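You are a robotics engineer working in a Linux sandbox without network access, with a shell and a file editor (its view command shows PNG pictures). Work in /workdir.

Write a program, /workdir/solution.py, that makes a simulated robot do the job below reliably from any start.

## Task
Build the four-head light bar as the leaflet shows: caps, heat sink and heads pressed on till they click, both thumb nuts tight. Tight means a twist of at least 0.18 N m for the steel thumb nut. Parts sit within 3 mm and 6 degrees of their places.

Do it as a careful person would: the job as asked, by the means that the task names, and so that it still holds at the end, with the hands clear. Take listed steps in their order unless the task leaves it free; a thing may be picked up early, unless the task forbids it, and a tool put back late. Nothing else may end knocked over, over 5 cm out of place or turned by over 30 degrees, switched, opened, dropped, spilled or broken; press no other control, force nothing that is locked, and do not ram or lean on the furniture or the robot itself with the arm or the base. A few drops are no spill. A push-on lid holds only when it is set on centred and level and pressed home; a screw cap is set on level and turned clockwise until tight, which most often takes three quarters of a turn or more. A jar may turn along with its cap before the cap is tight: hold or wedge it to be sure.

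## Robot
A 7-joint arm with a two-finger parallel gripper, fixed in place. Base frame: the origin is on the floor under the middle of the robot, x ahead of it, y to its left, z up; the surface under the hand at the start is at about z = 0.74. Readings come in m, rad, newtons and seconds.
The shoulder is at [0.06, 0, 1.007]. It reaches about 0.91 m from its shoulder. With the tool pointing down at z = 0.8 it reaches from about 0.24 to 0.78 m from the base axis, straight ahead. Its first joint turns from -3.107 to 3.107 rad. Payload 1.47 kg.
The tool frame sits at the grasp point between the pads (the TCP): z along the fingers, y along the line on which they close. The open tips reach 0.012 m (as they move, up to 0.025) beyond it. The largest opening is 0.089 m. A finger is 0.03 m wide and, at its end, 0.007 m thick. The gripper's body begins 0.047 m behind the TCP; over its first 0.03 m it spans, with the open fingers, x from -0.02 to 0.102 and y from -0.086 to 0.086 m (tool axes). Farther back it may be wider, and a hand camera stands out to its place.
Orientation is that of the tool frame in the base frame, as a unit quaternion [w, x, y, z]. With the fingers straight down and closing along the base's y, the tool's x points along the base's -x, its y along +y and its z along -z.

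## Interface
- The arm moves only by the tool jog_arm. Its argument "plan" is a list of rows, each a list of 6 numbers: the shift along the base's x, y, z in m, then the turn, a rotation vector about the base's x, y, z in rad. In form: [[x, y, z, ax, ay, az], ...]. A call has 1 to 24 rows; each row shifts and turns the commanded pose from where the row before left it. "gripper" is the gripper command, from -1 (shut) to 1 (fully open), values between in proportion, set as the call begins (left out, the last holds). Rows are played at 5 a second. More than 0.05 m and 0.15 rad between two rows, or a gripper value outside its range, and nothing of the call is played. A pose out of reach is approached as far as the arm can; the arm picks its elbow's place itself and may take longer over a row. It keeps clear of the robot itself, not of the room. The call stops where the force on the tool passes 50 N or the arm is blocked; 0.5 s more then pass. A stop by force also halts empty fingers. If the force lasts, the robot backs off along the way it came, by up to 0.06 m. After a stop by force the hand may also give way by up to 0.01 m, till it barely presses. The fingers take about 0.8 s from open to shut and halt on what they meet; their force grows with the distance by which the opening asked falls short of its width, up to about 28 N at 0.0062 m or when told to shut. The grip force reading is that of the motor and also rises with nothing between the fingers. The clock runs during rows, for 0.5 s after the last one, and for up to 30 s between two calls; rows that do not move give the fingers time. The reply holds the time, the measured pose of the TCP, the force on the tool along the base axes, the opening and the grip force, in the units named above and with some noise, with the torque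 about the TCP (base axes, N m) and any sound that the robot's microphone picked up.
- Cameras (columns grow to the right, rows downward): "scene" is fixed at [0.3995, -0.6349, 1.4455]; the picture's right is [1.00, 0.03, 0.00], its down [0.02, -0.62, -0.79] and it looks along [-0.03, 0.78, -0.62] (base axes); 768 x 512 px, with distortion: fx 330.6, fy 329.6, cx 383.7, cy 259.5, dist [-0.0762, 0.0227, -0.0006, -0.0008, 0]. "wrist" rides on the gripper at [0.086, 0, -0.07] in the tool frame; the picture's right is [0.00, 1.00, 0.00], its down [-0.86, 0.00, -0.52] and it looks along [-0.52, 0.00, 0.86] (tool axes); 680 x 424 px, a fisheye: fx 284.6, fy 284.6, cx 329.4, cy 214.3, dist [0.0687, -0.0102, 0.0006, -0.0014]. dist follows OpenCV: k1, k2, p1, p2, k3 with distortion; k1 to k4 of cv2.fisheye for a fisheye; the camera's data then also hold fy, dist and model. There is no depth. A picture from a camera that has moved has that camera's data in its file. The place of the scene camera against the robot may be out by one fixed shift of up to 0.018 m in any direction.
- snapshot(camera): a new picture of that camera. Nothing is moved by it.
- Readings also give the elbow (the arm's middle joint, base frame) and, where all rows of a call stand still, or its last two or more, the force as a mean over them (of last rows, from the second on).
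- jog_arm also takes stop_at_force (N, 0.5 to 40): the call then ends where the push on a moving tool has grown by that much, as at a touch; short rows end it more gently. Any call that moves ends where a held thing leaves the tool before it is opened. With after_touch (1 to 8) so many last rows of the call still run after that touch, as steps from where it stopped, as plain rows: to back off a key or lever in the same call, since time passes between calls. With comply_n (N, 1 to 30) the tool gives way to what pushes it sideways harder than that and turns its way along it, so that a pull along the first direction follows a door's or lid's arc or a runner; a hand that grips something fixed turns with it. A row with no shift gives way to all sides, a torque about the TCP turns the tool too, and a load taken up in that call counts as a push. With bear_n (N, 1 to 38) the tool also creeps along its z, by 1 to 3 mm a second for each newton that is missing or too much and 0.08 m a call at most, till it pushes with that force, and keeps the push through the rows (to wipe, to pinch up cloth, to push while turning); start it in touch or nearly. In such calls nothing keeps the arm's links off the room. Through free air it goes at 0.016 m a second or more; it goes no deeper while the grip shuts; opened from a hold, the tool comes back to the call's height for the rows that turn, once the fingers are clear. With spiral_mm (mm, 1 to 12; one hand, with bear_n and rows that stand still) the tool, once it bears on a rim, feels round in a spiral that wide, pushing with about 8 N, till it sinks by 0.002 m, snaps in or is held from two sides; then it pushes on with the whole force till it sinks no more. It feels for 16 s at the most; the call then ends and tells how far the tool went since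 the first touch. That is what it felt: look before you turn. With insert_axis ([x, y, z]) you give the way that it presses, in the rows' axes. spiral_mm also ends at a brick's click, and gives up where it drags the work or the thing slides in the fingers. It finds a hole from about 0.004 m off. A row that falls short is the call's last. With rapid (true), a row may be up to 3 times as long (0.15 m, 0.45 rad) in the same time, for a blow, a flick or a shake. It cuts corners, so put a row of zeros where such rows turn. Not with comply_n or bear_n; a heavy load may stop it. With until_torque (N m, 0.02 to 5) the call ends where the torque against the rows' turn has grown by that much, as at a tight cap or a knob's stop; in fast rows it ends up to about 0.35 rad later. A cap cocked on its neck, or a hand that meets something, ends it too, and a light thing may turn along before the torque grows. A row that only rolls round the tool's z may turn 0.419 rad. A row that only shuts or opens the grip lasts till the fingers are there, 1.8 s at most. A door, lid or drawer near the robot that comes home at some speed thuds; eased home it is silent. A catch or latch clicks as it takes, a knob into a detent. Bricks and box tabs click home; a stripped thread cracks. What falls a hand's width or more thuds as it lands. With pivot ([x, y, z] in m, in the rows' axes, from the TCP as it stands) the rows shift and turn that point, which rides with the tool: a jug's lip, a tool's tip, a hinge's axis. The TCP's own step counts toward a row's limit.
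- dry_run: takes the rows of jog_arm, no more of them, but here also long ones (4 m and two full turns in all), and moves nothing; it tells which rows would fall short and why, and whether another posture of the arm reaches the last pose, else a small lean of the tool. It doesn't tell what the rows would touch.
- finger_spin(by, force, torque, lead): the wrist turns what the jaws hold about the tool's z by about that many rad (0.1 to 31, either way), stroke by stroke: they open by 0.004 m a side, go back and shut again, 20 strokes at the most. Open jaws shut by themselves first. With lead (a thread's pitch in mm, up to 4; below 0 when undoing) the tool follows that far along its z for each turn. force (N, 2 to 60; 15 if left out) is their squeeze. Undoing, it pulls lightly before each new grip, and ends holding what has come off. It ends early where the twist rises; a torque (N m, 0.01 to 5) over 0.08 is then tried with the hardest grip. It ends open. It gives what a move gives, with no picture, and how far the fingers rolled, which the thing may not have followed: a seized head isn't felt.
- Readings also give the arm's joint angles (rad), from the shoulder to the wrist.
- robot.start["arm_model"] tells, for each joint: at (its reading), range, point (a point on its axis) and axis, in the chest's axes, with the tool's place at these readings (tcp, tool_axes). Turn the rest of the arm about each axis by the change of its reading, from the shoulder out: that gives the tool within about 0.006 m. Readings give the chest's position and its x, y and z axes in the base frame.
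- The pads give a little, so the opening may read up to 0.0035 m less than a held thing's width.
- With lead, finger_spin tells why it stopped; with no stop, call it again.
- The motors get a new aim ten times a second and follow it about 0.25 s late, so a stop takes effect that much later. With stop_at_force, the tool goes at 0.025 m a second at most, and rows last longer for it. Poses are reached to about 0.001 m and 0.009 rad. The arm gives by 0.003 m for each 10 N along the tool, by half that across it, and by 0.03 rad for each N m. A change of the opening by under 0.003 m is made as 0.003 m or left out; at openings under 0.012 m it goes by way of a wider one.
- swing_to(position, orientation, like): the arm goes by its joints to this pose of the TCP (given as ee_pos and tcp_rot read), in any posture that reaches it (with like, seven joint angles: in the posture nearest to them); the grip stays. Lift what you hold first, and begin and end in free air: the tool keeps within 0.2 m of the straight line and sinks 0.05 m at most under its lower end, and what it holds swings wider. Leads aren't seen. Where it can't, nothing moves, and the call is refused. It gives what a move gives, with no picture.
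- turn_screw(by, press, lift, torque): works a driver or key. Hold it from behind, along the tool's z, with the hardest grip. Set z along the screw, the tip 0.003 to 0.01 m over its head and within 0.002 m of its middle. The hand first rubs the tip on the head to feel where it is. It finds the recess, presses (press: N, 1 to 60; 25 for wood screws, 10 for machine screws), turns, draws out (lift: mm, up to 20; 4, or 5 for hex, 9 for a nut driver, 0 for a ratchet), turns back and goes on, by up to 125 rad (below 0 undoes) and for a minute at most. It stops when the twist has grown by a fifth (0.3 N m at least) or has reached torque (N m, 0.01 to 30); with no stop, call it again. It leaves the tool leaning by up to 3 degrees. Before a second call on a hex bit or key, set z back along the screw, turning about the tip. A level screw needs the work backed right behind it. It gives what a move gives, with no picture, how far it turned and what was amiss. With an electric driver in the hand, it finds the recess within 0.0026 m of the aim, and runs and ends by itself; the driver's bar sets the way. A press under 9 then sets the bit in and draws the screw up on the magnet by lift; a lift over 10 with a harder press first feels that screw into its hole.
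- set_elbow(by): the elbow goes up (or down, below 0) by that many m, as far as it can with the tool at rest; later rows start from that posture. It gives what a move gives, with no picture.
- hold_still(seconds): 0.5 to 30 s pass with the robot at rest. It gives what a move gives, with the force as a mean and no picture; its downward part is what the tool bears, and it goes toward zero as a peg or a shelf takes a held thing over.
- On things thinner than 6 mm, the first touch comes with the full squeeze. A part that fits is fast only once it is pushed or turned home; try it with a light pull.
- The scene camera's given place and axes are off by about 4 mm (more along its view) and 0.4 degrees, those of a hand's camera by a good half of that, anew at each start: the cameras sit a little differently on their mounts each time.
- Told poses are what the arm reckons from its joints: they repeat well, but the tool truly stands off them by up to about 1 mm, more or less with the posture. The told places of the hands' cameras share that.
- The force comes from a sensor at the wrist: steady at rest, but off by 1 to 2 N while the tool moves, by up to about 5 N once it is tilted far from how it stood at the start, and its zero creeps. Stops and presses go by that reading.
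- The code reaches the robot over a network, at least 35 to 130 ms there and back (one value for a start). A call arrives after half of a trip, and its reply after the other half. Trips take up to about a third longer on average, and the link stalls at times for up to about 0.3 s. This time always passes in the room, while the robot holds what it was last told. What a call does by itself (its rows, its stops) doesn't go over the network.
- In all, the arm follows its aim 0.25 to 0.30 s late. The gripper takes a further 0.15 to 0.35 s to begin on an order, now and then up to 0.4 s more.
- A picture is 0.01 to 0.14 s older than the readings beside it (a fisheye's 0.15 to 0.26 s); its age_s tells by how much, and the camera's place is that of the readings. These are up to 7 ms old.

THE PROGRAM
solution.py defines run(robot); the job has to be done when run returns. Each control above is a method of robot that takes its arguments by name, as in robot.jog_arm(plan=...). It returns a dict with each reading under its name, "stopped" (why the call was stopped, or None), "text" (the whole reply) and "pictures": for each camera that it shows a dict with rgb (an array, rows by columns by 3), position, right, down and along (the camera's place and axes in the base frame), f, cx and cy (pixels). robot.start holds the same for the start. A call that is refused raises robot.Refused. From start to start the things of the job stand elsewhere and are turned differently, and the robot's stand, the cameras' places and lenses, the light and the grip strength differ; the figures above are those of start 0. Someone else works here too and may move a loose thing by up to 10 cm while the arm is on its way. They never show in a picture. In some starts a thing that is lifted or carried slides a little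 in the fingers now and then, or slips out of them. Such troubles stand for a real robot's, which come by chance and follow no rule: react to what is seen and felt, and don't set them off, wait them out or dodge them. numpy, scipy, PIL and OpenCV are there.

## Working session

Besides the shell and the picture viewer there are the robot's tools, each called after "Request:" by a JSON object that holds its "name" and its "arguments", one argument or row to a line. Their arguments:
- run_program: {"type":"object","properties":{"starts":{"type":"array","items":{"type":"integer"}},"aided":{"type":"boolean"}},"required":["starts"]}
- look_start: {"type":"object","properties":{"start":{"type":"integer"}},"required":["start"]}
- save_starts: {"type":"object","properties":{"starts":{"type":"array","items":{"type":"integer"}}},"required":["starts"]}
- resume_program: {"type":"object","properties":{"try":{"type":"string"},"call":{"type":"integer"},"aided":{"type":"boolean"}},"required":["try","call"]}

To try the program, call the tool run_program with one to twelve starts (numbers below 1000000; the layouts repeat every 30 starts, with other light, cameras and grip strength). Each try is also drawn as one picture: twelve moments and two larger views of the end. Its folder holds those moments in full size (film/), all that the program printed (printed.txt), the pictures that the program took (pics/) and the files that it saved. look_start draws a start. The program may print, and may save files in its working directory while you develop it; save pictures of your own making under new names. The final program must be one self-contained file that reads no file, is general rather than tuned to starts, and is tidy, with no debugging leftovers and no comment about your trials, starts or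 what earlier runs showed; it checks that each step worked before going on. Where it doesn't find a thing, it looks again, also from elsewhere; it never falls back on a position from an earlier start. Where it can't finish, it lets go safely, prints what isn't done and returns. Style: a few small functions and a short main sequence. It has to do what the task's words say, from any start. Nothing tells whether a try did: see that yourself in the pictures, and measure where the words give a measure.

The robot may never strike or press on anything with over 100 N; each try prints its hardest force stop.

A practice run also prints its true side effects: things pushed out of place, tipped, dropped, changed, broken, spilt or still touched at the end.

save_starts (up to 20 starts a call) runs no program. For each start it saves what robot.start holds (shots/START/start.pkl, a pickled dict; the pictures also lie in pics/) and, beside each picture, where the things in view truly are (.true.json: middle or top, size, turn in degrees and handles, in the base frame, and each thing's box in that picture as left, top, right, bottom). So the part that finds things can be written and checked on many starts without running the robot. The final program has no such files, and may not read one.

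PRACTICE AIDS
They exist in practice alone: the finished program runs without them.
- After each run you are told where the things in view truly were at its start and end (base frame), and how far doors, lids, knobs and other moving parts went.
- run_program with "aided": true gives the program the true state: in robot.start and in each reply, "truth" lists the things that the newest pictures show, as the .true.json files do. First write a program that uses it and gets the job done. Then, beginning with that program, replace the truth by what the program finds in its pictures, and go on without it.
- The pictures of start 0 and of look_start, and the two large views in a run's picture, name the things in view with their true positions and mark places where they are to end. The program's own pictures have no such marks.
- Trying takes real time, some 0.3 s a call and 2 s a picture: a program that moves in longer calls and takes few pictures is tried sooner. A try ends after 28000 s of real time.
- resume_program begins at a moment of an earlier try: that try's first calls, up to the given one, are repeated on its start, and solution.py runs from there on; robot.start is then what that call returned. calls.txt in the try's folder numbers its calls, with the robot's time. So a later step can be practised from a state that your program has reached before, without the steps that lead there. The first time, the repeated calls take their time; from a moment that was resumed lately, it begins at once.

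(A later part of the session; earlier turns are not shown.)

```bash
cd /workdir; cat src/h_work.py
```

```text
# ---------------------------------------------------------------- getting about

def above_all(bench, T):
    """T, raised till the hand is over everything but the leaflet."""
    return shifted(T, max(0.0, bench.ceiling - apply(T, bench.body())[:, 2].min()) * UP)


def swing_room(bench, goal):
    """The hand's least headroom on a swing to the goal."""
    arm, relief, body = bench.arm, bench.relief(0.015), bench.body()
    end = arm.posture(goal)
    if end is None:
        raise Trouble("a place is out of reach")
    postures = np.linspace(arm.joints, end, 25)[2:-2]
    return min(relief.headroom(apply(arm.forward(joints)[0], body)) for joints in postures)


def lift_clear(bench):
    height = above_all(bench, bench.arm.tool)[2, 3] - bench.arm.tcp[2]
    if height > 0.003:
        bench.arm.rise(height)


def travel(bench, goal):
    """Bring the empty hand over the goal, by way of two nearer and higher places if something is between."""
    arm = bench.arm
    lift_clear(bench)
    over = above_all(bench, goal)
    if swing_room(bench, over) < 0.008:
        note("detour", swing_room(bench, over))  #DEV
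        for bearing, distance, z, lean_x, lean_y, roll in [arm.polar(arm.tool), arm.polar(over)]:
            arm.swing_to(arm.from_polar(bearing, min(distance, 0.5), z + 0.05, lean_x, lean_y, roll))
    arm.swing_to(over)


def check_grip(bench):
    if bench.arm.gap < (bench.held.grip.width - 9) * MM:
        thing = bench.carried
        note("slip", rel(bench, thing.pose))  #DEV
        bench.held = None
        bench.loose.append(Thing(thing.kind, thing.pose, astray=True))
        raise Trouble(f"the {thing.kind.name} slipped out")


def carry(bench, goal):
    """Bring the held thing over the goal, low and without haste, so that a fall does it no harm."""
    stopped = bench.arm.through(low_path(bench, goal), 0.024)
    check_grip(bench)
    if stopped and apart(bench.arm.tcp, goal[:3, 3]) > 0.01:
        raise Trouble(f"the arm was stopped on its way: {stopped}")


def approach(arm, goal):
    """Go exactly to a goal near by, feeling for anything in the way. Tells if the hand got there."""
    if arm.line_to(goal, 0.01, stop_at_force=5):
        return arm.tcp[2] - goal[2, 3] < 0.0025
    for _ in range(2):
        if apart(arm.tcp, goal[:3, 3]) > 0.0004:
            arm.jog([0.6 * step_between(arm.tool, goal)])
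    return True


# ---------------------------------------------------------------- looking round

def locate_bar(arm, view):
    """The bar's pose, and close pictures of it that also show how the camera sits on the hand."""
    bar, share = spot_bar(view)
    for bearing in (0, 0.6, -0.6, 1.2, -1.2):
        if share < 0.5:
            arm.swing_to(arm.from_polar(bearing, 0.5, 1.2, 0, -0.5))
            bar, share = spot_bar(arm.look(MAX_GAP))
    if share < 0.5:
        raise Trouble("the bar is not to be seen")
    views = []
    for quarter in (0, 2, 1):
        arm.swing_to(arm.aimed_at(apply(bar, 0.06 * UP), yaw_of(bar) + quarter * TURN / 4, 0, 0.22))
        views.append(arm.look())
    bar, arm.mount = calibrate(views, bar, arm.mount)
    return bar, views


def viewpoint(arm, spot, distance):
    """A tool pose within reach from which the camera looks down on a spot of the bench."""
    bearing, out = arm.polar(pose(spot))[:2]
    lean = np.clip(1.5 * (out - 0.35), 0.1, 0.5)
    bearing, out, *rest = arm.polar(arm.aimed_at(spot, bearing, lean, distance))
    return arm.from_polar(bearing, np.clip(out, 0.32, 0.76), *rest)


def pictures_of(bench, spots, distance):
    views = []
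    for spot in spots:
        goal = viewpoint(bench.arm, spot, distance)
        if bench.arm.posture(above_all(bench, goal)) is not None:
            travel(bench, goal)
        views.append(bench.arm.look(MAX_GAP))
    return views


def tour(bench):
    """Pictures of the whole bench, each time from slightly different places."""
    offset = (0, 0.05, -0.05)[bench.surveys % 3]
    bench.surveys += 1
    row = np.linspace(-0.46, 0.46, 5) + offset
    spots = [(x, -0.13, 0) for x in row] + [(-x, 0.17, 0) for x in row]
    return pictures_of(bench, apply(bench.bar, spots), 0.33)


def seated(bench, kind):
    """The part that is due as it would be if it had fallen into one of its free places."""
    seat, places = kind.seat, bench.free_places(kind) if kind is bench.due[0] else []
    return [Thing(kind, bench.bar @ upright(MM * np.array([*place, height]), seat.yaw), astray=True)
            for place in places for height in np.linspace(seat.home, seat.entered, 5)]


def suspects(bench, kind, views):
    """Spots at which a lost part may be, by these pictures and closer ones of the bar."""
    spots = [(way * x, y, 0.05) for y, way in ((-0.04, 1), (0.08, -1)) for x in (-0.2, -0.07, 0.07, 0.2)]
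    views = views[-10:] + pictures_of(bench, apply(bench.bar, spots), 0.22)
    chart = Chart(bench.bar, AREA, 0.004)
    cells = np.argwhere(chart.filled(views, "part", 0.007) > 0.5)
    spots = np.array([chart.place(*cell)[:3, 3] for cell in cells])
    explained = Relief(bench.bar, solids_of(t for t in bench.loose if t.kind is not STRIP), 0.008)
    spots = [spot for spot in spots[explained.gaps(spots + MM * UP) > 0] if bench.inland(spot) > 0.008]
    results = search_for(views, kind, bench.bar, bench.things).results(np.array(spots), 100000)
    distinct = []
    for things, count in (([thing for _, thing in results], 4), (seated(bench, kind), 8)):
        for thing in things:
            if len(distinct) < count and all(apart(thing.middle, other) > 0.02 for other in distinct):
                distinct.append(thing.middle)
    note("suspects", kind.name, [(round(float(s), 2), np.round(rel(bench, pose(t.middle))[:3]).tolist()) for s, t in results if any(apart(t.middle, d) < 1e-6 for d in distinct)])  #DEV
    yield from distinct


def close_pictures(bench, kind, spot):
    around = apply(upright(spot, yaw_of(bench.bar)), [(0.07, 0, 0), (-0.05, 0.06, 0), (-0.05, -0.06, 0)])
    return pictures_of(bench, around, max(0.2, 0.7 * kind.size))


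def standing_at(bench, kind, spot, views):
    """The part that these pictures show upright on the bench near this spot, or None."""
    near = [(score, thing) for score, thing in guesses(views, kind, bench.bar, bench.things)
            if apart(thing.middle, spot) < 0.03]
    return max(near, key=lambda guess: guess[0])[1] if near else None


def examine(bench, kind, spot):
    """The ways in which close pictures may show a part at this spot, each with its score."""
    spot = spot + (0.01 - bench.relief(0).headroom([spot])) * UP
    views = close_pictures(bench, kind, spot)
    search = search_for(views, kind, bench.bar, bench.things)
    score, stray = search.results(spot + skin(box(32, 32, 0, 0), 0.002), 20000)[0]
    options = [(score, stray)]
    fallen_in = [thing for thing in seated(bench, kind) if apart(thing.middle, spot) < 0.04]
    if fallen_in:
        ratings = search.ratings(fallen_in)
        options.append((max(0.3, ratings.max() + 0.1), fallen_in[ratings.argmax()]))
    standing = (score < 0.45 or stray.pose[2, 2] > 0.95) and standing_at(bench, kind, spot, views)
    if standing:
        options.append((max(score, 0.7) + 0.05, standing))
    note("examine", kind.name, np.round(rel(bench, pose(spot))[:3]), [(round(float(s), 2), np.round(rel(bench, pose(t.middle))[:3]).tolist(), round(math.degrees(math.acos(min(1, t.pose[2, 2])))), t.astray) for s, t in options[:1] + sorted(options[1:], key=lambda o: -o[0])[:1]], truth_near(bench, kind, spot))  #DEV
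    return options


def failures_at(bench, thing):
    return sum(apart(T[:, 3], thing.middle) < 0.025 for T in bench.failed)


def find(bench, kind, spots):
    """Look closely at these spots till the part shows clearly, and note how it lies. Tells if it did."""
    best, found = 0.25, None
    for spot in spots:
        for score, thing in examine(bench, kind, spot):
            if score - 0.15 * failures_at(bench, thing) > best:
                best, found = score - 0.15 * failures_at(bench, thing), thing
        if best > 0.55:
            break
    if found:
        bench.loose.append(found)
    return bool(found)


def account_for(bench, kind, before, views):
    """Look closer at the parts of a kind that have moved, and search for those that are missing."""
    def among(thing, others):
        return any(other.kind is kind and apart(other.middle, thing.middle) < 0.008 for other in others)

    standing = [old for old in before if not old.astray]
    moved = [thing for thing in bench.loose if before and thing.kind is kind
             and (failures_at(bench, thing) or not among(thing, standing))]
    bench.loose = [thing for thing in bench.loose if thing not in moved]
    for _ in range(bench.due.count(kind) - sum(thing.kind is kind for thing in bench.loose)):
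        hints = [thing for thing in moved + before if not among(thing, bench.loose)]
        if hints and hints[0] in standing and kind is not bench.due[0]:
            bench.loose.append(hints[0])
        else:
            find(bench, kind, itertools.chain((hint.middle for hint in hints), suspects(bench, kind, views)))


def take_stock(bench, views):
    """Find all loose things anew, looking again if one is missing. The larger ones may hide the smaller."""
    before = bench.loose
    scenery = [thing for thing in before if not thing.kind.seat]
    bench.loose = detect(views, bench.bar, bench.fitted + scenery) + scenery
    if len(bench.loose) < len(bench.due) + len(SCENERY):
        note("short", stock(bench))  #DEV
        views = views + tour(bench)
        bench.loose = detect(views, bench.bar, bench.fitted + scenery) + scenery
    bench.outline = bench_outline(views, bench.bar)
    for kind in sorted(PARTS, key=lambda kind: -kind.size):
        account_for(bench, kind, [thing for thing in before if thing.kind is kind], views)
    note("stock", stock(bench))  #DEV


# ---------------------------------------------------------------- handling

def sight(thing, view):
    """Correct an upright thing's pose by a picture from over it."""
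    seen, share = refit(thing, [view], thing.kind.reaches)
    note("hover", (seen.middle - thing.middle) / MM, wrap(yaw_of(seen.pose) - yaw_of(thing.pose)), share)  #DEV
    if share < 0.35:
        raise Trouble(f"the {thing.kind.name} is no longer where it was")
    thing.pose = seen.pose


def check_between_fingers(thing, view):
    seen, share = refit(thing, [view], (4, 2, 2))
    note("close", (seen.middle - thing.middle) / MM, wrap(yaw_of(seen.pose) - yaw_of(thing.pose)), share)  #DEV
    if share < 0.12 or share > 0.45 and apart(seen.middle, thing.middle) > 0.003:
        raise Trouble(f"the {thing.kind.name} is no longer where it was")


def reach_for(bench, grasp):
    """Look at a thing from over it, and bring the fingers down to it."""
    arm, thing, grip = bench.arm, grasp.thing, grasp.grip
    note("take", thing.kind.name + "*" * thing.astray, rel(bench, thing.pose), "w", grip.width, "play", grip.play, "lean", grasp.lean, "skew", grasp.skew, "cost", grasp.cost, "rest", np.array(resting(grasp)), "slack", grip.slack, "DRAG" * grip.drags)  #DEV
    travel(bench, grasp.pose)
    if not thing.astray:
        sight(thing, arm.look(MAX_GAP))
    bench.failed.append(grasp.pose)
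    arm.line_to(above_all(bench, grasp.pose), gap=min(grip.open_gap, MAX_GAP))
    arm.jog([STILL])
    if not approach(arm, grasp.pose):
        note("way", (arm.tcp - grasp.pose[:3, 3]) / MM); arm.look()  #DEV
        raise Trouble("something is in the hand's way")
    if not thing.astray:
        check_between_fingers(thing, arm.look())
    if thing.astray: arm.look()  #DEV


def take(bench, grasp):
    """Close the fingers on a thing, and check that they hold it."""
    arm, thing, grip = bench.arm, grasp.thing, grasp.grip
    reach_for(bench, grasp)
    arm.set_gap(0)
    if not (-8 if thing.astray else -4.5) < arm.gap / MM - grip.width < 2.5 + grip.slack:
        note("gap", arm.gap / MM)  #DEV
        arm.set_gap(min(grip.open_gap, MAX_GAP))
        raise Trouble(f"the fingers didn't get hold of the {thing.kind.name}")
    note("gripped", arm.gap / MM, apply(inverse(grasp.pose), arm.tcp) / MM)  #DEV
    grasp.tool = grasp.tool @ pose(apply(inverse(grasp.pose), arm.tcp) * (1, 0, 1))
    bench.held = grasp
    bench.loose.remove(thing)
    bench.failed.pop()


def follow_slide(bench):
    """See how far the held thing has slid down in the fingers."""
    view, kind = bench.arm.look(), bench.held.thing.kind
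    check_grip(bench)
    taken = bench.arm.tool @ inverse(bench.held.tool)
    fits = [fit([view], kind.look, shifted(taken, -depth * UP), [0, 0, 0.002, 0, 0, 0], (4, 2, 2))
            for depth in np.arange(0, 2 * kind.middle[2] - bench.held.grip.tip * MM, 0.003)]
    share, slide = max((share * (1.25 if T is fits[0][0] else 1), (taken - T)[2, 3]) for T, share in fits)
    note("slide", slide / MM, share)  #DEV
    bench.held.slide = slide if slide > 0.0015 and share > 0.25 else 0.0


def let_go(bench):
    """Open the fingers a little. Gives the thing that they held."""
    thing, grip = bench.carried, bench.held.grip
    bench.arm.set_gap(min((grip.width + grip.slack + 8) * MM, MAX_GAP))
    bench.held = None
    return thing


def find_again(bench, thing, spots):
    """See where a thing that was moved has come to rest. The first of the spots is the likeliest."""
    kind, spot = thing.kind, spots[0]
    standing = not thing.astray and standing_at(bench, kind, spot, close_pictures(bench, kind, spot))
    note("refound", standing and rel(bench, standing.pose))  #DEV
    if standing:
        bench.loose.append(standing)
    elif not find(bench, kind, spots):
        raise Trouble(f"the {kind.name} didn't stay where it was put")


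def put_down(bench):
    """Set the held thing down on a free part of the bench, or else where it came from."""
    arm, grasp = bench.arm, bench.held
    goal = parking(bench, grasp)
    goal = grasp.pose if goal is None else goal
    note("park", rel(bench, goal @ inverse(grasp.tool)), arm.polar(goal))  #DEV
    carry(bench, goal)
    approach(arm, shifted(goal, 0.008 * UP))
    arm.sink(arm.tcp[2] - goal[2, 3] + 0.006, 4)
    check_grip(bench)
    note("parked at", rel(bench, bench.carried.pose))  #DEV
    if grasp.thing.astray: arm.look()  #DEV
    find_again(bench, grasp.thing, [let_go(bench).middle])


def drag(bench, grasp):
    """Bear lightly on a thing with the finger tips and draw it to a better place. It may roll and lag."""
    arm, thing, shift = bench.arm, grasp.thing, dragging(bench, grasp)
    reach_for(bench, grasp)
    arm.sink(0.008, 3, step=0.001)
    arm.rise(-0.0016)
    note("drag", bench.bar[:3, :3].T @ shift / MM, (arm.tcp - grasp.pose[:3, 3]) / MM); arm.look()  #DEV
    arm.line_to(shifted(arm.tool, shift), 0.005, stop_at_force=15)
    arm.look()  #DEV
    arm.rise(0.006)
    bench.loose.remove(thing)
    find_again(bench, thing, [thing.middle + share * shift for share in (1, 0.5, 0)])


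def move(bench, grasp):
    if grasp.grip.drags:
        drag(bench, grasp)
    else:
        take(bench, grasp)
        put_down(bench)


def fetch(bench, kind):
    """Take a part of this kind so that it can be fitted, after moving strays and what hinders.

    One that no usual grip gets at is handled as a stray."""
    for _ in range(10):
        things = [thing for thing in bench.loose if thing.kind is kind]
        standing = [thing for thing in things if not thing.astray]
        if not things:
            raise Trouble(f"no {kind.name} is to be seen")
        grasp = parking_grasp(bench, [t for t in bench.loose if t.astray and t.kind in SMALL_PARTS])
        if not grasp:
            grasp = fitting_grasp(bench, things)
            if grasp:
                return take(bench, grasp)
            grasp = parking_grasp(bench, standing)
        if grasp:
            move(bench, grasp)
        elif standing:
            standing[0].astray = True
        else:
            break
    bench.failed.clear()
    raise Trouble(f"the hand can't get at the {kind.name}")


# ---------------------------------------------------------------- fitting

def insert(bench, place):
    """Lower the held part into its guides, feeling round for them if it lands on their rim."""
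    arm, grasp, clicks = bench.arm, bench.held, bench.arm.clicks
    seat = grasp.thing.kind.seat

    def over(clearance, twist=0.0):
        T = seat_pose(bench.bar, grasp, place, seat.rim + clearance + grasp.slide / MM)
        return T @ upright((0, 0, 0), twist) @ grasp.tool

    def foot():
        return (bench.carried.pose - bench.bar)[2, 3] / MM

    carry(bench, over(20))
    follow_slide(bench)
    for twist in (0, 0.015, -0.015):
        if approach(arm, over(3, twist)):
            arm.sink((foot() - seat.home + 3) * MM, 5)
        note("sunk", rel(bench, bench.carried.pose, place))  #DEV
        check_grip(bench)
        if foot() < seat.rim + 10 and (foot() > seat.entered or grasp.slide and arm.clicks == clicks):
            arm.jog([STILL] * 3, bear_n=6, spiral_mm=4)
            note("spiral", rel(bench, bench.carried.pose, place))  #DEV
        if arm.clicks > clicks:
            return
        if apart(arm.tcp, over(0)[:, 3]) > 0.008:
            break
        if foot() > seat.entered:
            follow_slide(bench)
        if foot() < seat.entered:
            if seat.clicks or foot() > seat.home + 1.5:
                arm.sink((foot() - seat.home + 8) * MM, 19 if seat.clicks else 10, step=0.001)
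                note("pushed", rel(bench, bench.carried.pose, place))  #DEV
            return
        arm.rise(max(0.004, (seat.rim + 4 - foot()) * MM), step=0.01)
    raise Trouble(f"the {grasp.thing.kind.name} doesn't go into its place")


def tighten(arm):
    """Screw the nut down. Tells if it got tight."""
    for _ in range(4):
        reply = arm.read(arm.robot.finger_spin(by=24, force=15, torque=0.3, lead=1))
        if "torque asked for" in (reply["stopped"] or ""):
            return True
    return False


def press_on(arm, thing, force):
    """Press on a fitted part with the finger tips. Gives how far it then stands proud."""
    gap, top = MM * np.array(thing.kind.seat.press)
    goal = pointing_down(apply(thing.pose, (top + tip_depth(gap)) * UP), yaw_of(arm.tool))
    arm.rise(goal[2, 3] + 0.016 - arm.tcp[2], step=0.015)
    arm.set_gap(gap)
    arm.line_to(shifted(goal, 0.014 * UP), 0.02)
    arm.sink(0.018 + force * 0.0003, force)
    return arm.tcp[2] - goal[2, 3]


def install(bench, kind):
    """Fetch a part, fit it at the nearest free place and check that it is home."""
    arm, seat = bench.arm, kind.seat
    fetch(bench, kind)
    place = min(bench.free_places(kind), key=lambda p: apart(p, apply(inverse(bench.bar), arm.tcp) / MM))
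    clicks = arm.clicks
    insert(bench, place)
    thing = Thing(kind, seat_pose(bench.bar, bench.held, place, seat.home - seat.thread))
    tight = tighten(arm) if seat.thread else True
    let_go(bench)
    proud = press_on(arm, thing, 32 if seat.clicks else 4) if arm.clicks == clicks else 0.0
    note("proud", kind.name, proud / MM, "clicks", arm.clicks - clicks)  #DEV
    if not (arm.clicks > clicks if seat.clicks else tight and abs(proud) < 0.0025):
        bench.loose.append(Thing(kind, thing.pose, astray=True))
        raise Trouble(f"the {kind.name} isn't home")
    bench.fitted.append(thing)


def recover(bench):
    """Put down what the hand holds, and look at the bench anew."""
    if bench.held:
        put_down(bench)
    take_stock(bench, tour(bench))


def persist(bench, kind):
    for attempt in range(8):
        try:
            if attempt:
                recover(bench)
            return install(bench, kind)
        except Trouble as trouble:
            print(f"A setback: {trouble}.")
            note("TROUBLE", trouble)  #DEV
    raise Trouble(f"a {kind.name} could not be fitted")


def prepare(robot):
    arm = Arm(robot)
    bar, views = locate_bar(arm, arm.view(robot.start))
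    bench = Bench(arm, [Thing(BAR, bar)])
    views += tour(bench)
    bench.fitted[0].pose, arm.mount = calibrate(views, bar, arm.mount)
    take_stock(bench, views)
    return bench


def withdraw(bench):
    """Let go of what the hand still holds, as low as it gets, and take the hand away."""
    if bench.held:
        try:
            put_down(bench)
        except Trouble:
            if bench.held:
                bench.arm.sink(0.15, 4, step=0.004)
                let_go(bench)
    lift_clear(bench)
    bench.arm.rise(0.04)


def run(robot):
    try:
        bench = prepare(robot)
    except Trouble as trouble:
        print(f"Nothing is done: {trouble}.")
        return
    try:
        for kind in bench.due:
            checkpoint(bench)  #DEV
            persist(bench, kind)
        print("The light bar is built.")
    except Trouble as trouble:
        print(f"Stopped: {trouble}. Not fitted:", ", ".join(kind.name for kind in bench.due))
    withdraw(bench)
```

```bash
cd /workdir; for s in 260 261 262 263 264 265; do echo "=== $s"; grep -E 'DROP|take |drag |gap |way |TROUBLE|FETCHED|GAVE' runs/025_start$s/log.txt | cut -c1-190; done
```

```text
=== 260
#39 50s/205 take motor [-395.12, -6.34, -0.0, 2.88, 0.0] w 44 play 6 lean 0 skew 0 cost 0.0493 rest [0.0, 0.0, 0.05] slack 0 
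#62 111s/265 take motor [-378.84, 238.5, -0.0, 0.84, 0.0] w 44 play 7 lean 0.45 skew 0 cost 0.781 rest [0.0, 0.45, 0.04] slack 0 
#90 151s/323 take motor [-504.36, 39.79, -0.0, 2.46, 0.0] w 44 play 6 lean 0 skew 0 cost 0.000933 rest [0.0, 0.0, 0.05] slack 0 
#113 197s/378 take cap [302.37, -75.71, 0.0, -0.0, 0.0] w 14 play 7 lean 0 skew 0 cost 0.000596 rest [0.0, 0.0, 0.03] slack 0 
#123 214s/394 FETCHED 0 strays left
#123 214s/403 DROP cap strip [-88.04, -112.65] tip True fall 4.67
#140 241s/513 take cap* [-94.03, -109.4, 12.49, 2.45, 1.55] w 14 play 2 lean 0 skew 0 cost 6.56 rest [1.19, 1.25, 0.03] slack 0 
#166 305s/630 take cap [-379.98, -12.24, 0.0, -0.0, 0.0] w 14 play 7 lean 0 skew 0 cost 0.00221 rest [0.0, 0.0, 0.03] slack 0 
#177 334s/651 FETCHED 0 strays left
#177 334s/662 DROP cap gap [-50.01, -68.14] tip False fall 38.7
#193 361s/747 take cap [452.84, 26.61, 0.0, 0.0, 0.0] w 14 play 7 lean 0 skew 0 cost 0.00604 rest [0.0, 0.0, 0.03] slack 0 
#202 391s/773 FETCHED 0 strays left
#202 391s/780 DROP cap block [182.05, -4.34] tip True fall 12.8
#339 654s/2001 take cap* [-1.81, -94.04, 7.14, 0.95, 0.1] w 14 play 3.5 lean -0.15 skew 0 cost 6.39 rest [0.0, -0.15, 0.03] slack 0 
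#346 696s/2026 gap 0
#347 698s/2027 TROUBLE the fingers didn't get hold of the cap
#477 953s/2838 take cap [-311.14, -53.32, 0.0, -0.0, 0.0] w 14 play 7 lean 0 skew 0 cost 0.0244 rest [0.0, 0.0, 0.03] slack 0 
#488 978s/2859 FETCHED 0 strays left
#488 978s/2863 DROP cap gap [-67.39, -74.26] tip False fall 31.7
#502 1002s/2905 take cap [1.06, -99.47, -0.0, 0.0, 0.0] w 14 play 7 lean 0 skew 0 cost 0.156 rest [0.0, 0.0, 0.03] slack 0 
#513 1027s/2928 FETCHED 0 strays left
#513 1027s/2931 DROP cap gap [-95.65, -65.8] tip False fall 38.4
#527 1050s/3005 take sleeve [-128.32, -157.14, 0.0, -0.0, 0.0] w 15 play 7 lean -0.15 skew 0 cost 0.173 rest [0.0, -0.15, 0.04] slack 0 
#551 1098s/3078 take cap* [-49.15, -68.07, 0.0, 0.0, 0.0] w 0 play 0 lean 0.15 skew 0 cost 1.65 rest [0.0, 0.15, 0.04] slack 0 DRAG
#559 1130s/3118 drag [83.14, -34.46, -0.0] [0.09, -0.33, -1.17]
#593 1184s/3303 take cap* [-41.84, -71.46, 5.95, 1.73, 1.35] w 0 play 0 lean 0 skew 0 cost 0.546 rest [3.11, 0.2, 0.04] slack 0 DRAG
#603 1225s/3327 drag [83.14, -34.46, -0.0] [0.5, 0.15, -2.92]
#637 1281s/3496 take cap* [-32.95, -76.25, 13.85, 1.47, 0.58] w 14 play 3.5 lean 0 skew -0.4 cost 12.5 rest [3.49, 0.95, 0.03] slack 3 
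#644 1326s/3524 gap 0
#645 1327s/3525 TROUBLE the fingers didn't get hold of the cap
#862 1791s/4582 take cap* [-68.42, -74.63, 1.53, -2.04, 0.1] w 14 play 2 lean 0 skew 0 cost 5.82 rest [0.0, 0.0, 0.03] slack 0 
#888 1861s/4658 take cap [-405.12, -111.01, 0.0, -0.0, 0.0] w 14 play 7 lean 0 skew 0 cost 0.00549 rest [0.0, 0.0, 0.03] slack 0 
#897 1889s/4679 FETCHED 0 strays left
=== 261
#39 48s/199 take motor [-329.44, 15.44, -0.0, 2.57, 0.0] w 44 play 6 lean 0 skew 0 cost 0.0616 rest [0.0, 0.0, 0.05] slack 0 
#62 108s/261 take motor [-417.68, 248.55, -0.0, 0.91, 0.0] w 44 play 7 lean 0.3 skew 0 cost 0.493 rest [0.0, 0.3, 0.04] slack 0 
#89 144s/315 take motor [-355.58, 90.64, -0.0, 1.95, 0.0] w 44 play 6 lean 0 skew 0 cost 0.00024 rest [0.0, 0.0, 0.05] slack 0 
#113 186s/359 take heat sink [217.88, -92.82, 0.0, 0.76, 0.0] w 24 play 3.5 lean 0 skew 0 cost 1.15 rest [0.0, 0.0, 0.04] slack 0 
#123 203s/378 FETCHED 0 strays left
#123 203s/386 DROP heat sink gap [-59.72, -70.7] tip True fall 25.4
#260 462s/1426 take heat sink* [169.67, -24.87, 65.64, -3.02, 0.12] w 70 play 0 lean 0 skew 0 cost 1.4 rest [3.94, 1.25, 0.03] slack 0 DRAG
#269 506s/1453 drag [-121.27, -69.96, 0.0] [-0.75, 0.27, -9.05]
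#304 570s/1859 take heat sink* [165.51, -25.8, 59.83, 0.2, 0.18] w 0 play 0 lean 0 skew 0 cost 0.541 rest [4.43, 1.1, 0.03] slack 0 DRAG
#314 613s/1887 drag [-8.49, -8.48, 0.0] [-0.17, 0.64, -9.1]
#348 673s/2163 TROUBLE the heat sink didn't stay where it was put
#468 918s/2874 take heat sink* [-186.87, 37.69, 109.21, -3.09, 0.3] w 24 play 8 lean 0 skew 0 cost 5.89 rest [4.06, 1.25, 0.03] slack 0 
#477 942s/2894 gap 0
#478 943s/2895 TROUBLE the fingers didn't get hold of the heat sink
#608 1170s/3467 take heat sink* [-169.42, -26.23, 58.75, -1.55, 0.13] w 0 play 0 lean 0 skew 0 cost 1.21 rest [4.56, 1.2, 0.03] slack 0 DRAG
#618 1215s/3494 drag [-0.03, -90.0, 0.0] [-0.27, -0.18, -9.21]
#652 1272s/3620 TROUBLE the heat sink didn't stay where it was put
#772 1507s/4162 take heat sink* [218.0, 33.96, 104.38, 1.64, 0.31] w 24 play 8 lean 0 skew 0 cost 5.76 rest [3.68, 1.2, 0.03] slack 0 
#780 1534s/4184 gap 0
#781 1536s/4186 TROUBLE the fingers didn't get hold of the heat sink
#781 1536s/4186 GAVE UP
=== 262
#39 47s/166 take motor [-378.63, -114.22, -0.0, 2.89, 0.0] w 44 play 6 lean 0 skew 0 cost 0.0346 rest [0.0, 0.0, 0.05] slack 0 
#63 107s/225 take motor [-331.41, 117.71, 0.0, 2.98, 0.0] w 44 play 7 lean 0.45 skew 0 cost 0.726 rest [0.0, 0.45, 0.04] slack 0 
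#89 144s/277 take motor [-305.57, -109.74, -0.0, 2.47, 0.0] w 44 play 6 lean 0 skew 0 cost 6.56e-05 rest [0.0, 0.0, 0.05] slack 0 
#112 200s/352 take cap [288.93, 120.4, 0.0, 0.0, 0.0] w 14 play 7 lean 0 skew 0 cost 0.00329 rest [0.0, 0.0, 0.03] slack 0 
#122 216s/370 FETCHED 0 strays left
#122 216s/373 DROP cap gap [-96.51, -68.38] tip True fall 4.85
#138 246s/511 take cap* [-97.72, -68.22, 6.09, 0.01, 1.44] w 14 play 8 lean 0.9 skew 0 cost 5.9 rest [1.48, -0.15, 0.03] slack 0 
#163 306s/614 take cap [-307.07, -81.43, 0.0, 0.0, 0.0] w 14 play 7 lean 0 skew 0 cost 0.00738 rest [0.0, 0.0, 0.03] slack 0 
#173 331s/633 FETCHED 0 strays left
#173 331s/646 DROP cap gap [-168.73, -62.46] tip True fall 7.77
#174 336s/653 TROUBLE the cap slipped out
#223 426s/950 take cap* [-286.2, -95.6, 5.93, -2.25, 1.55] w 14 play 8 lean 0 skew 0 cost 4.18 rest [3.0, 0.0, 0.03] slack 0 
#249 486s/1088 take cap* [-374.78, -109.81, 6.84, -1.59, 1.44] w 14 play 8 lean 0 skew 0 cost 2.44 rest [0.95, 1.2, 0.03] slack 0 
#273 537s/1170 take cap [492.79, -21.1, 0.0, -0.0, 0.0] w 14 play 7 lean 0 skew 0 cost 0.0123 rest [0.0, 0.0, 0.03] slack 0 
#282 560s/1187 FETCHED 0 strays left
#282 560s/1197 DROP cap block [174.74, 14.85] tip True fall 49.3
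#298 588s/1418 take cap* [179.31, 16.84, 48.91, 1.67, 1.4] w 70 play 0 lean 0 skew 0 cost 1.63 rest [2.75, 1.25, 0.03] slack 0 DRAG
#306 630s/1443 drag [-1.57, 11.9, -0.0] [1.4, -0.34, -2.28]
#322 645s/1599 take cap* [165.17, 19.05, 46.07, -1.84, 1.48] w 70 play 0 lean 0 skew 0 cost 1.65 rest [3.03, -0.05, 0.03] slack 0 DRAG
#330 688s/1627 drag [-3.11, 11.59, -0.0] [0.84, -0.1, -0.98]
#346 703s/1862 take cap* [163.23, 23.29, 45.12, -1.91, 1.43] w 45 play 0 lean 0 skew 0 cost 1.66 rest [3.06, 0.1, 0.04] slack 0 DRAG
#356 746s/1891 drag [-7.31, 9.52, -0.0] [0.79, -0.19, -0.3]
#372 761s/2107 take cap* [161.15, 27.05, 46.3, -1.51, 1.52] w 0 play 0 lean 0 skew 0 cost 0.904 rest [3.02, 0.0, 0.04] slack 0 DRAG
#382 803s/2136 drag [-15.23, 19.83, -0.0] [0.32, -0.1, -0.15]
#398 817s/2311 take cap* [157.57, 32.84, 45.39, 0.68, 1.41] w 13.5 play 2 lean 0 skew 0 cost 12.1 rest [3.0, 0.0, 0.03] slack 0 
#422 880s/2460 take cap* [343.55, 108.49, 6.73, 2.79, 1.51] w 14 play 8 lean 0 skew 0 cost 2.64 rest [1.13, 1.25, 0.03] slack 0 
#449 942s/2572 take cap [446.65, -61.13, 0.0, -0.0, 0.0] w 14 play 7 lean 0 skew 0 cost 0.00976 rest [0.0, 0.0, 0.03] slack 0 
#459 973s/2595 FETCHED 0 strays left
#459 973s/2612 DROP cap gap [-99.99, -70.17] tip True fall 5.96
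#475 1007s/2724 take cap* [-99.2, -68.04, 7.49, 0.2, 1.51] w 14 play 2 lean 0.8 skew 0 cost 8.45 rest [1.48, -0.35, 0.03] slack 0 
#501 1078s/2816 take heat sink [156.68, -178.28, 0.0, 1.16, 0.0] w 24 play 7 lean 0 skew 0 cost 0.439 rest [0.0, 0.0, 0.04] slack 0 
#510 1100s/2834 FETCHED 0 strays left
#510 1100s/2835 DROP heat sink wall [141.64, -64.46] tip True fall 7.17
#646 1338s/3341 take heat sink* [213.86, 36.95, 105.98, 1.64, 0.32] w 24 play 8 lean 0 skew 0 cost 5.73 rest [3.62, 1.2, 0.03] slack 0 
#655 1364s/3357 gap 0
#656 1365s/3358 TROUBLE the fingers didn't get hold of the heat sink
#786 1589s/3838 take heat sink* [-171.56, -29.4, 60.39, 0.05, 0.38] w 0 play 0 lean -0.15 skew 0 cost 1.44 rest [4.14, 0.85, 0.03] slack 0 DRAG
#796 1626s/3861 drag [22.98, -55.42, 0.0] [0.4, 0.03, -9.28]
#830 1692s/4037 TROUBLE the heat sink didn't stay where it was put
#950 1931s/4580 TROUBLE no heat sink is to be seen
#1070 2174s/5006 take heat sink* [201.86, 36.88, 101.87, 3.14, 0.06] w 24 play 8 lean 0 skew 0 cost 5.46 rest [4.09, 1.25, 0.03] slack 0 
#1079 2204s/5021 gap 0
#1080 2205s/5022 TROUBLE the fingers didn't get hold of the heat sink
#1080 2205s/5022 GAVE UP
=== 263
#39 43s/184 take motor [-324.34, -123.69, -0.0, 0.71, 0.0] w 44 play 6 lean 0 skew 0 cost 0.146 rest [0.0, 0.0, 0.05] slack 0 
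#61 102s/238 take motor [-411.43, 52.0, -0.0, 3.0, 0.0] w 44 play 7 lean 0 skew 0 cost 0.0712 rest [0.0, 0.0, 0.04] slack 0 
#87 136s/288 take motor [-480.08, -84.53, -0.0, 2.51, 0.0] w 44 play 6 lean 0 skew 0 cost 0.000158 rest [0.0, 0.0, 0.05] slack 0 
#111 177s/336 take heat sink [64.06, -150.28, 0.0, -0.0, 0.0] w 24 play 7 lean 0 skew 0 cost 0.00398 rest [0.0, 0.0, 0.04] slack 0 
#121 191s/351 FETCHED 0 strays left
#121 191s/356 DROP heat sink gap [-47.98, -68.43] tip True fall 5.42
#135 213s/482 take heat sink* [-46.81, -63.67, 0.0, 0.02, 0.0] w 24 play 8 lean -0.15 skew 0 cost 3.41 rest [0.0, -0.15, 0.04] slack 0 
#163 280s/572 take heat sink [-279.93, -110.69, -0.0, 0.74, 0.0] w 24 play 7 lean 0 skew 0 cost 8.2e-05 rest [0.0, 0.0, 0.04] slack 0 
#174 305s/592 FETCHED 0 strays left
#174 305s/603 DROP heat sink gap [-158.59, -65.9] tip False fall 2.53
#190 324s/711 take heat sink* [-176.18, -61.44, 12.33, -1.6, 1.41] w 24 play 4 lean -0.15 skew 0 cost 5.6 rest [0.69, 1.2, 0.03] slack 0 
#219 392s/815 take heat sink [-375.09, -107.49, -0.0, 0.87, 0.0] w 24 play 7 lean 0 skew 0 cost 0.00155 rest [0.0, 0.0, 0.04] slack 0 
#228 418s/836 FETCHED 0 strays left
#228 418s/846 DROP heat sink gap [-67.63, -74.43] tip True fall 5.32
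#244 443s/937 take cap [396.83, -147.18, 0.0, -0.0, 0.0] w 14 play 7 lean 0 skew 0 cost 0.00286 rest [0.0, 0.0, 0.03] slack 0 
#254 471s/960 TROUBLE the cap is no longer where it was
#294 526s/1138 take cap [488.92, -138.07, 0.0, 0.0, 0.0] w 14 play 7 lean 0 skew 0 cost 0.0131 rest [0.0, 0.0, 0.03] slack 0 
#304 550s/1157 FETCHED 0 strays left
#304 550s/1165 DROP cap gap [-106.12, -75.2] tip False fall 10.8
#321 577s/1253 take cap [325.42, -176.04, 0.0, 0.0, 0.0] w 14 play 7 lean 0 skew 0 cost 0.0564 rest [0.0, 0.0, 0.03] slack 0 
#332 603s/1273 FETCHED 0 strays left
#332 603s/1289 DROP cap block [170.37, -3.09] tip False fall 2.52
#466 864s/2321 take cap [159.65, -166.86, 0.0, -0.0, 0.0] w 14 play 7 lean 0 skew 0 cost 0.0967 rest [0.0, 0.0, 0.03] slack 0 
#475 891s/2342 FETCHED 0 strays left
=== 264
#39 46s/181 take motor [-344.48, -16.8, -0.0, 1.64, 0.0] w 44 play 6 lean 0 skew 0 cost 0.0302 rest [0.0, 0.0, 0.05] slack 0 
#60 103s/237 take motor [-301.01, 233.26, -0.0, 0.63, 0.0] w 44 play 7 lean 0.45 skew 0 cost 0.766 rest [0.0, 0.45, 0.04] slack 0 
#88 144s/293 take motor [-555.27, -34.53, -0.0, 2.28, 0.0] w 44 play 6 lean 0 skew 0 cost 0.000333 rest [0.0, 0.0, 0.05] slack 0 
#111 185s/341 take heat sink [289.05, -78.97, 0.0, 0.39, 0.0] w 24 play 7 lean 0 skew 0 cost 0.192 rest [0.0, 0.0, 0.04] slack 0 
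#123 204s/361 FETCHED 0 strays left
#123 204s/365 DROP heat sink plate [68.0, 28.55] tip False fall 2.77
#139 227s/502 take heat sink* [66.53, 40.63, 51.72, 0.77, 1.51] w 17.5 play 4 lean 0 skew 0 cost 6.11 rest [3.0, 0.0, 0.03] slack 0 
#163 288s/616 take heat sink* [-326.39, 131.78, 11.63, -2.84, 1.56] w 24 play 8 lean 0 skew 0 cost 2.65 rest [1.05, 1.25, 0.03] slack 0 
#188 342s/724 take heat sink [-357.84, -88.57, 0.0, 1.02, 0.0] w 24 play 7 lean 0 skew 0 cost 0.0557 rest [0.0, 0.0, 0.04] slack 0 
#197 369s/747 FETCHED 0 strays left
#197 369s/757 DROP heat sink block [174.16, 13.27] tip True fall 4
#214 397s/881 take heat sink* [171.56, 24.11, 62.28, -3.1, 0.4] w 0 play 0 lean 0 skew 0 cost 1.03 rest [3.85, 1.05, 0.03] slack 0 DRAG
#223 428s/902 drag [-10.39, 6.0, 0.0] [-0.15, 0.08, -9.37]
#257 488s/1133 take heat sink* [179.32, 56.88, 51.04, -1.95, 1.4] w 17.5 play 2 lean 0 skew 0 cost 8.91 rest [3.0, 0.0, 0.04] slack 0 
#285 542s/1254 take heat sink* [272.3, -127.19, 11.24, 2.26, 1.43] w 24 play 8 lean 0.6 skew 0 cost 3.64 rest [1.17, -0.45, 0.03] slack 0 
#310 591s/1421 take heat sink* [26.04, -133.9, 17.47, 0.09, 0.02] w 24 play 8 lean -0.15 skew 0 cost 5.42 rest [3.94, 1.2, 0.03] slack 0 
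#317 624s/1444 gap 0
#318 626s/1445 TROUBLE the fingers didn't get hold of the heat sink
#388 734s/1863 take heat sink* [-49.65, -157.3, 17.52, 1.63, 0.03] w 24 play 8 lean -0.15 skew 0 cost 5.44 rest [3.94, 1.2, 0.03] slack 0 
#414 792s/2023 take heat sink* [-360.48, -93.5, 10.0, -0.53, 1.47] w 24 play 8 lean 0 skew 0 cost 2.07 rest [0.85, 1.25, 0.03] slack 0 
#438 849s/2154 take heat sink [-551.41, -109.99, 0.0, 0.23, 0.0] w 24 play 7 lean 0 skew 0 cost 0.0575 rest [0.0, 0.0, 0.04] slack 0 
#449 879s/2181 FETCHED 0 strays left
#449 879s/2194 DROP heat sink gap [-49.34, -67.1] tip True fall 5.26
#464 908s/2335 take heat sink* [-49.67, -62.33, 16.15, 2.89, 1.57] w 24 play 8 lean -0.15 skew 0 cost 4.64 rest [0.84, 1.25, 0.03] slack 0 
#471 943s/2359 gap 0
#472 945s/2361 TROUBLE the fingers didn't get hold of the heat sink
#602 1196s/3032 take heat sink* [-48.98, -62.96, 12.22, -0.11, 1.46] w 24 play 4 lean 0.6 skew 0 cost 6.59 rest [1.27, -0.45, 0.04] slack 0 
#629 1251s/3106 take cap [-153.03, -202.21, 0.0, 0.0, 0.0] w 14 play 7 lean 0 skew 0 cost 0.00144 rest [0.0, 0.0, 0.03] slack 0 
#640 1278s/3146 FETCHED 0 strays left
#640 1278s/3147 DROP cap plate [68.0, -15.53] tip False fall 29.7
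#654 1301s/3245 take cap* [62.39, -32.72, 46.17, -0.75, 1.48] w 14 play 6 lean 0 skew 0.4 cost 14.6 rest [3.03, 0.05, 0.03] slack 4 
#680 1355s/3331 take cap* [266.24, -137.03, 5.73, 2.65, 1.54] w 14 play 8 lean 0 skew 0 cost 3.2 rest [1.15, 1.25, 0.03] slack 0 
#703 1404s/3407 take cap [22.45, -136.66, -0.0, -0.0, 0.0] w 14 play 7 lean 0 skew 0 cost 0.00564 rest [0.0, 0.0, 0.03] slack 0 
#713 1428s/3431 FETCHED 0 strays left
=== 265
#69 100s/315 take motor [-305.88, -111.21, -0.0, 1.34, 0.0] w 44 play 6 lean 0 skew 0 cost 0.101 rest [0.0, 0.0, 0.05] slack 0 
#90 159s/366 take motor [-404.78, -12.62, -0.0, 0.42, 0.0] w 44 play 7 lean 0.3 skew 0 cost 0.511 rest [0.0, 0.3, 0.04] slack 0 
#117 197s/418 take motor [-380.1, -84.91, -0.0, 2.4, 0.0] w 44 play 6 lean 0 skew 0 cost 0.000308 rest [0.0, 0.0, 0.05] slack 0 
#138 236s/461 take heat sink [262.6, -82.5, 0.0, 1.39, 0.0] w 24 play 7 lean 0 skew 0 cost 0.14 rest [0.0, 0.0, 0.04] slack 0 
#148 251s/476 TROUBLE the heat sink is no longer where it was
#188 308s/687 take heat sink [246.45, -150.65, 0.0, 1.35, 0.0] w 24 play 7 lean 0 skew 0 cost 0.142 rest [0.0, 0.0, 0.04] slack 0 
#199 344s/713 FETCHED 0 strays left
#199 344s/721 DROP heat sink block [179.67, -6.43] tip True fall 6.76
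#276 463s/1051 take heat sink [190.87, -82.49, 0.0, 0.1, 0.0] w 24 play 7 lean 0 skew 0 cost 0.684 rest [0.0, 0.0, 0.04] slack 0 
#285 493s/1075 FETCHED 0 strays left
#285 493s/1080 DROP heat sink block [-173.34, -15.29] tip True fall 2.92
#305 528s/1308 take heat sink* [-170.72, -28.3, 60.79, -1.61, 0.14] w 70 play 0 lean 0 skew 0 cost 1.56 rest [4.54, 0.95, 0.02] slack 0 DRAG
#314 570s/1330 drag [-23.49, -86.88, -0.0] [-0.07, 0.32, -9.6]
#348 636s/1664 take heat sink* [-171.04, -27.4, 59.15, 3.11, 0.29] w 70 play 0 lean 0 skew 0 cost 1.48 rest [4.56, 1.2, 0.03] slack 0 DRAG
#356 678s/1688 drag [-11.95, -89.2, -0.0] [-0.57, 0.1, -9.55]
#390 746s/2142 take heat sink* [-171.15, -27.39, 60.24, -0.0, 0.15] w 0 play 0 lean -0.3 skew 0 cost 1.5 rest [4.13, 0.8, 0.03] slack 0 DRAG
#400 790s/2171 drag [22.83, -55.49, 0.0] [0.29, -0.35, -9.5]
#434 854s/2466 take heat sink* [-137.71, -43.34, 41.81, 3.12, 0.04] w 24 play 10 lean 0 skew -0.2 cost 5.62 rest [0.0, 0.0, 0.03] slack 4 
#459 917s/2597 take heat sink [-331.47, -109.91, 0.0, 0.89, 0.0] w 24 play 7 lean 0 skew 0 cost 0.00831 rest [0.0, 0.0, 0.04] slack 0 
#470 948s/2626 FETCHED 0 strays left
#470 948s/2636 DROP heat sink gap [-81.99, -66.29] tip True fall 5.99
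#605 1191s/3247 take heat sink* [168.84, 30.86, 57.61, 0.02, 0.25] w 0 play 0 lean 0 skew 0 cost 1.04 rest [4.89, 1.3, 0.04] slack 0 DRAG
#614 1225s/3270 drag [-19.92, 34.69, -0.0] [0.02, -0.3, -8.72]
#648 1278s/3398 TROUBLE the heat sink didn't stay where it was put
#768 1500s/3906 take heat sink* [201.86, 35.41, 102.46, 0.01, 0.04] w 24 play 8 lean 0 skew 0 cost 5.5 rest [4.15, 1.25, 0.03] slack 0 
#777 1530s/3924 gap 0
#778 1531s/3925 TROUBLE the fingers didn't get hold of the heat sink
#908 1786s/4512 take cap [-291.58, -21.14, 0.0, 0.0, 0.0] w 14 play 7 lean 0 skew 0 cost 0.0386 rest [0.0, 0.0, 0.03] slack 0 
#917 1816s/4530 FETCHED 0 strays left
#917 1816s/4535 DROP cap wall [100.67, -60.19] tip False fall 28.9
#1104 2201s/5172 take heat sink* [-81.36, -75.11, 22.43, 1.22, 1.19] w 24 play 8 lean -0.15 skew 0 cost 5.62 rest [3.21, -0.4, 0.03] slack 0 
#1131 2254s/5247 take heat sink* [-327.37, -54.14, 11.84, -2.93, 1.56] w 24 play 8 lean 0 skew 0 cost 3.14 rest [1.07, 1.25, 0.03] slack 0 
#1158 2313s/5321 take cap [160.95, -136.26, 0.0, -0.0, 0.0] w 14 play 7 lean 0 skew 0 cost 0.0417 rest [0.0, 0.0, 0.03] slack 0 
#1168 2340s/5344 FETCHED 0 strays left
```

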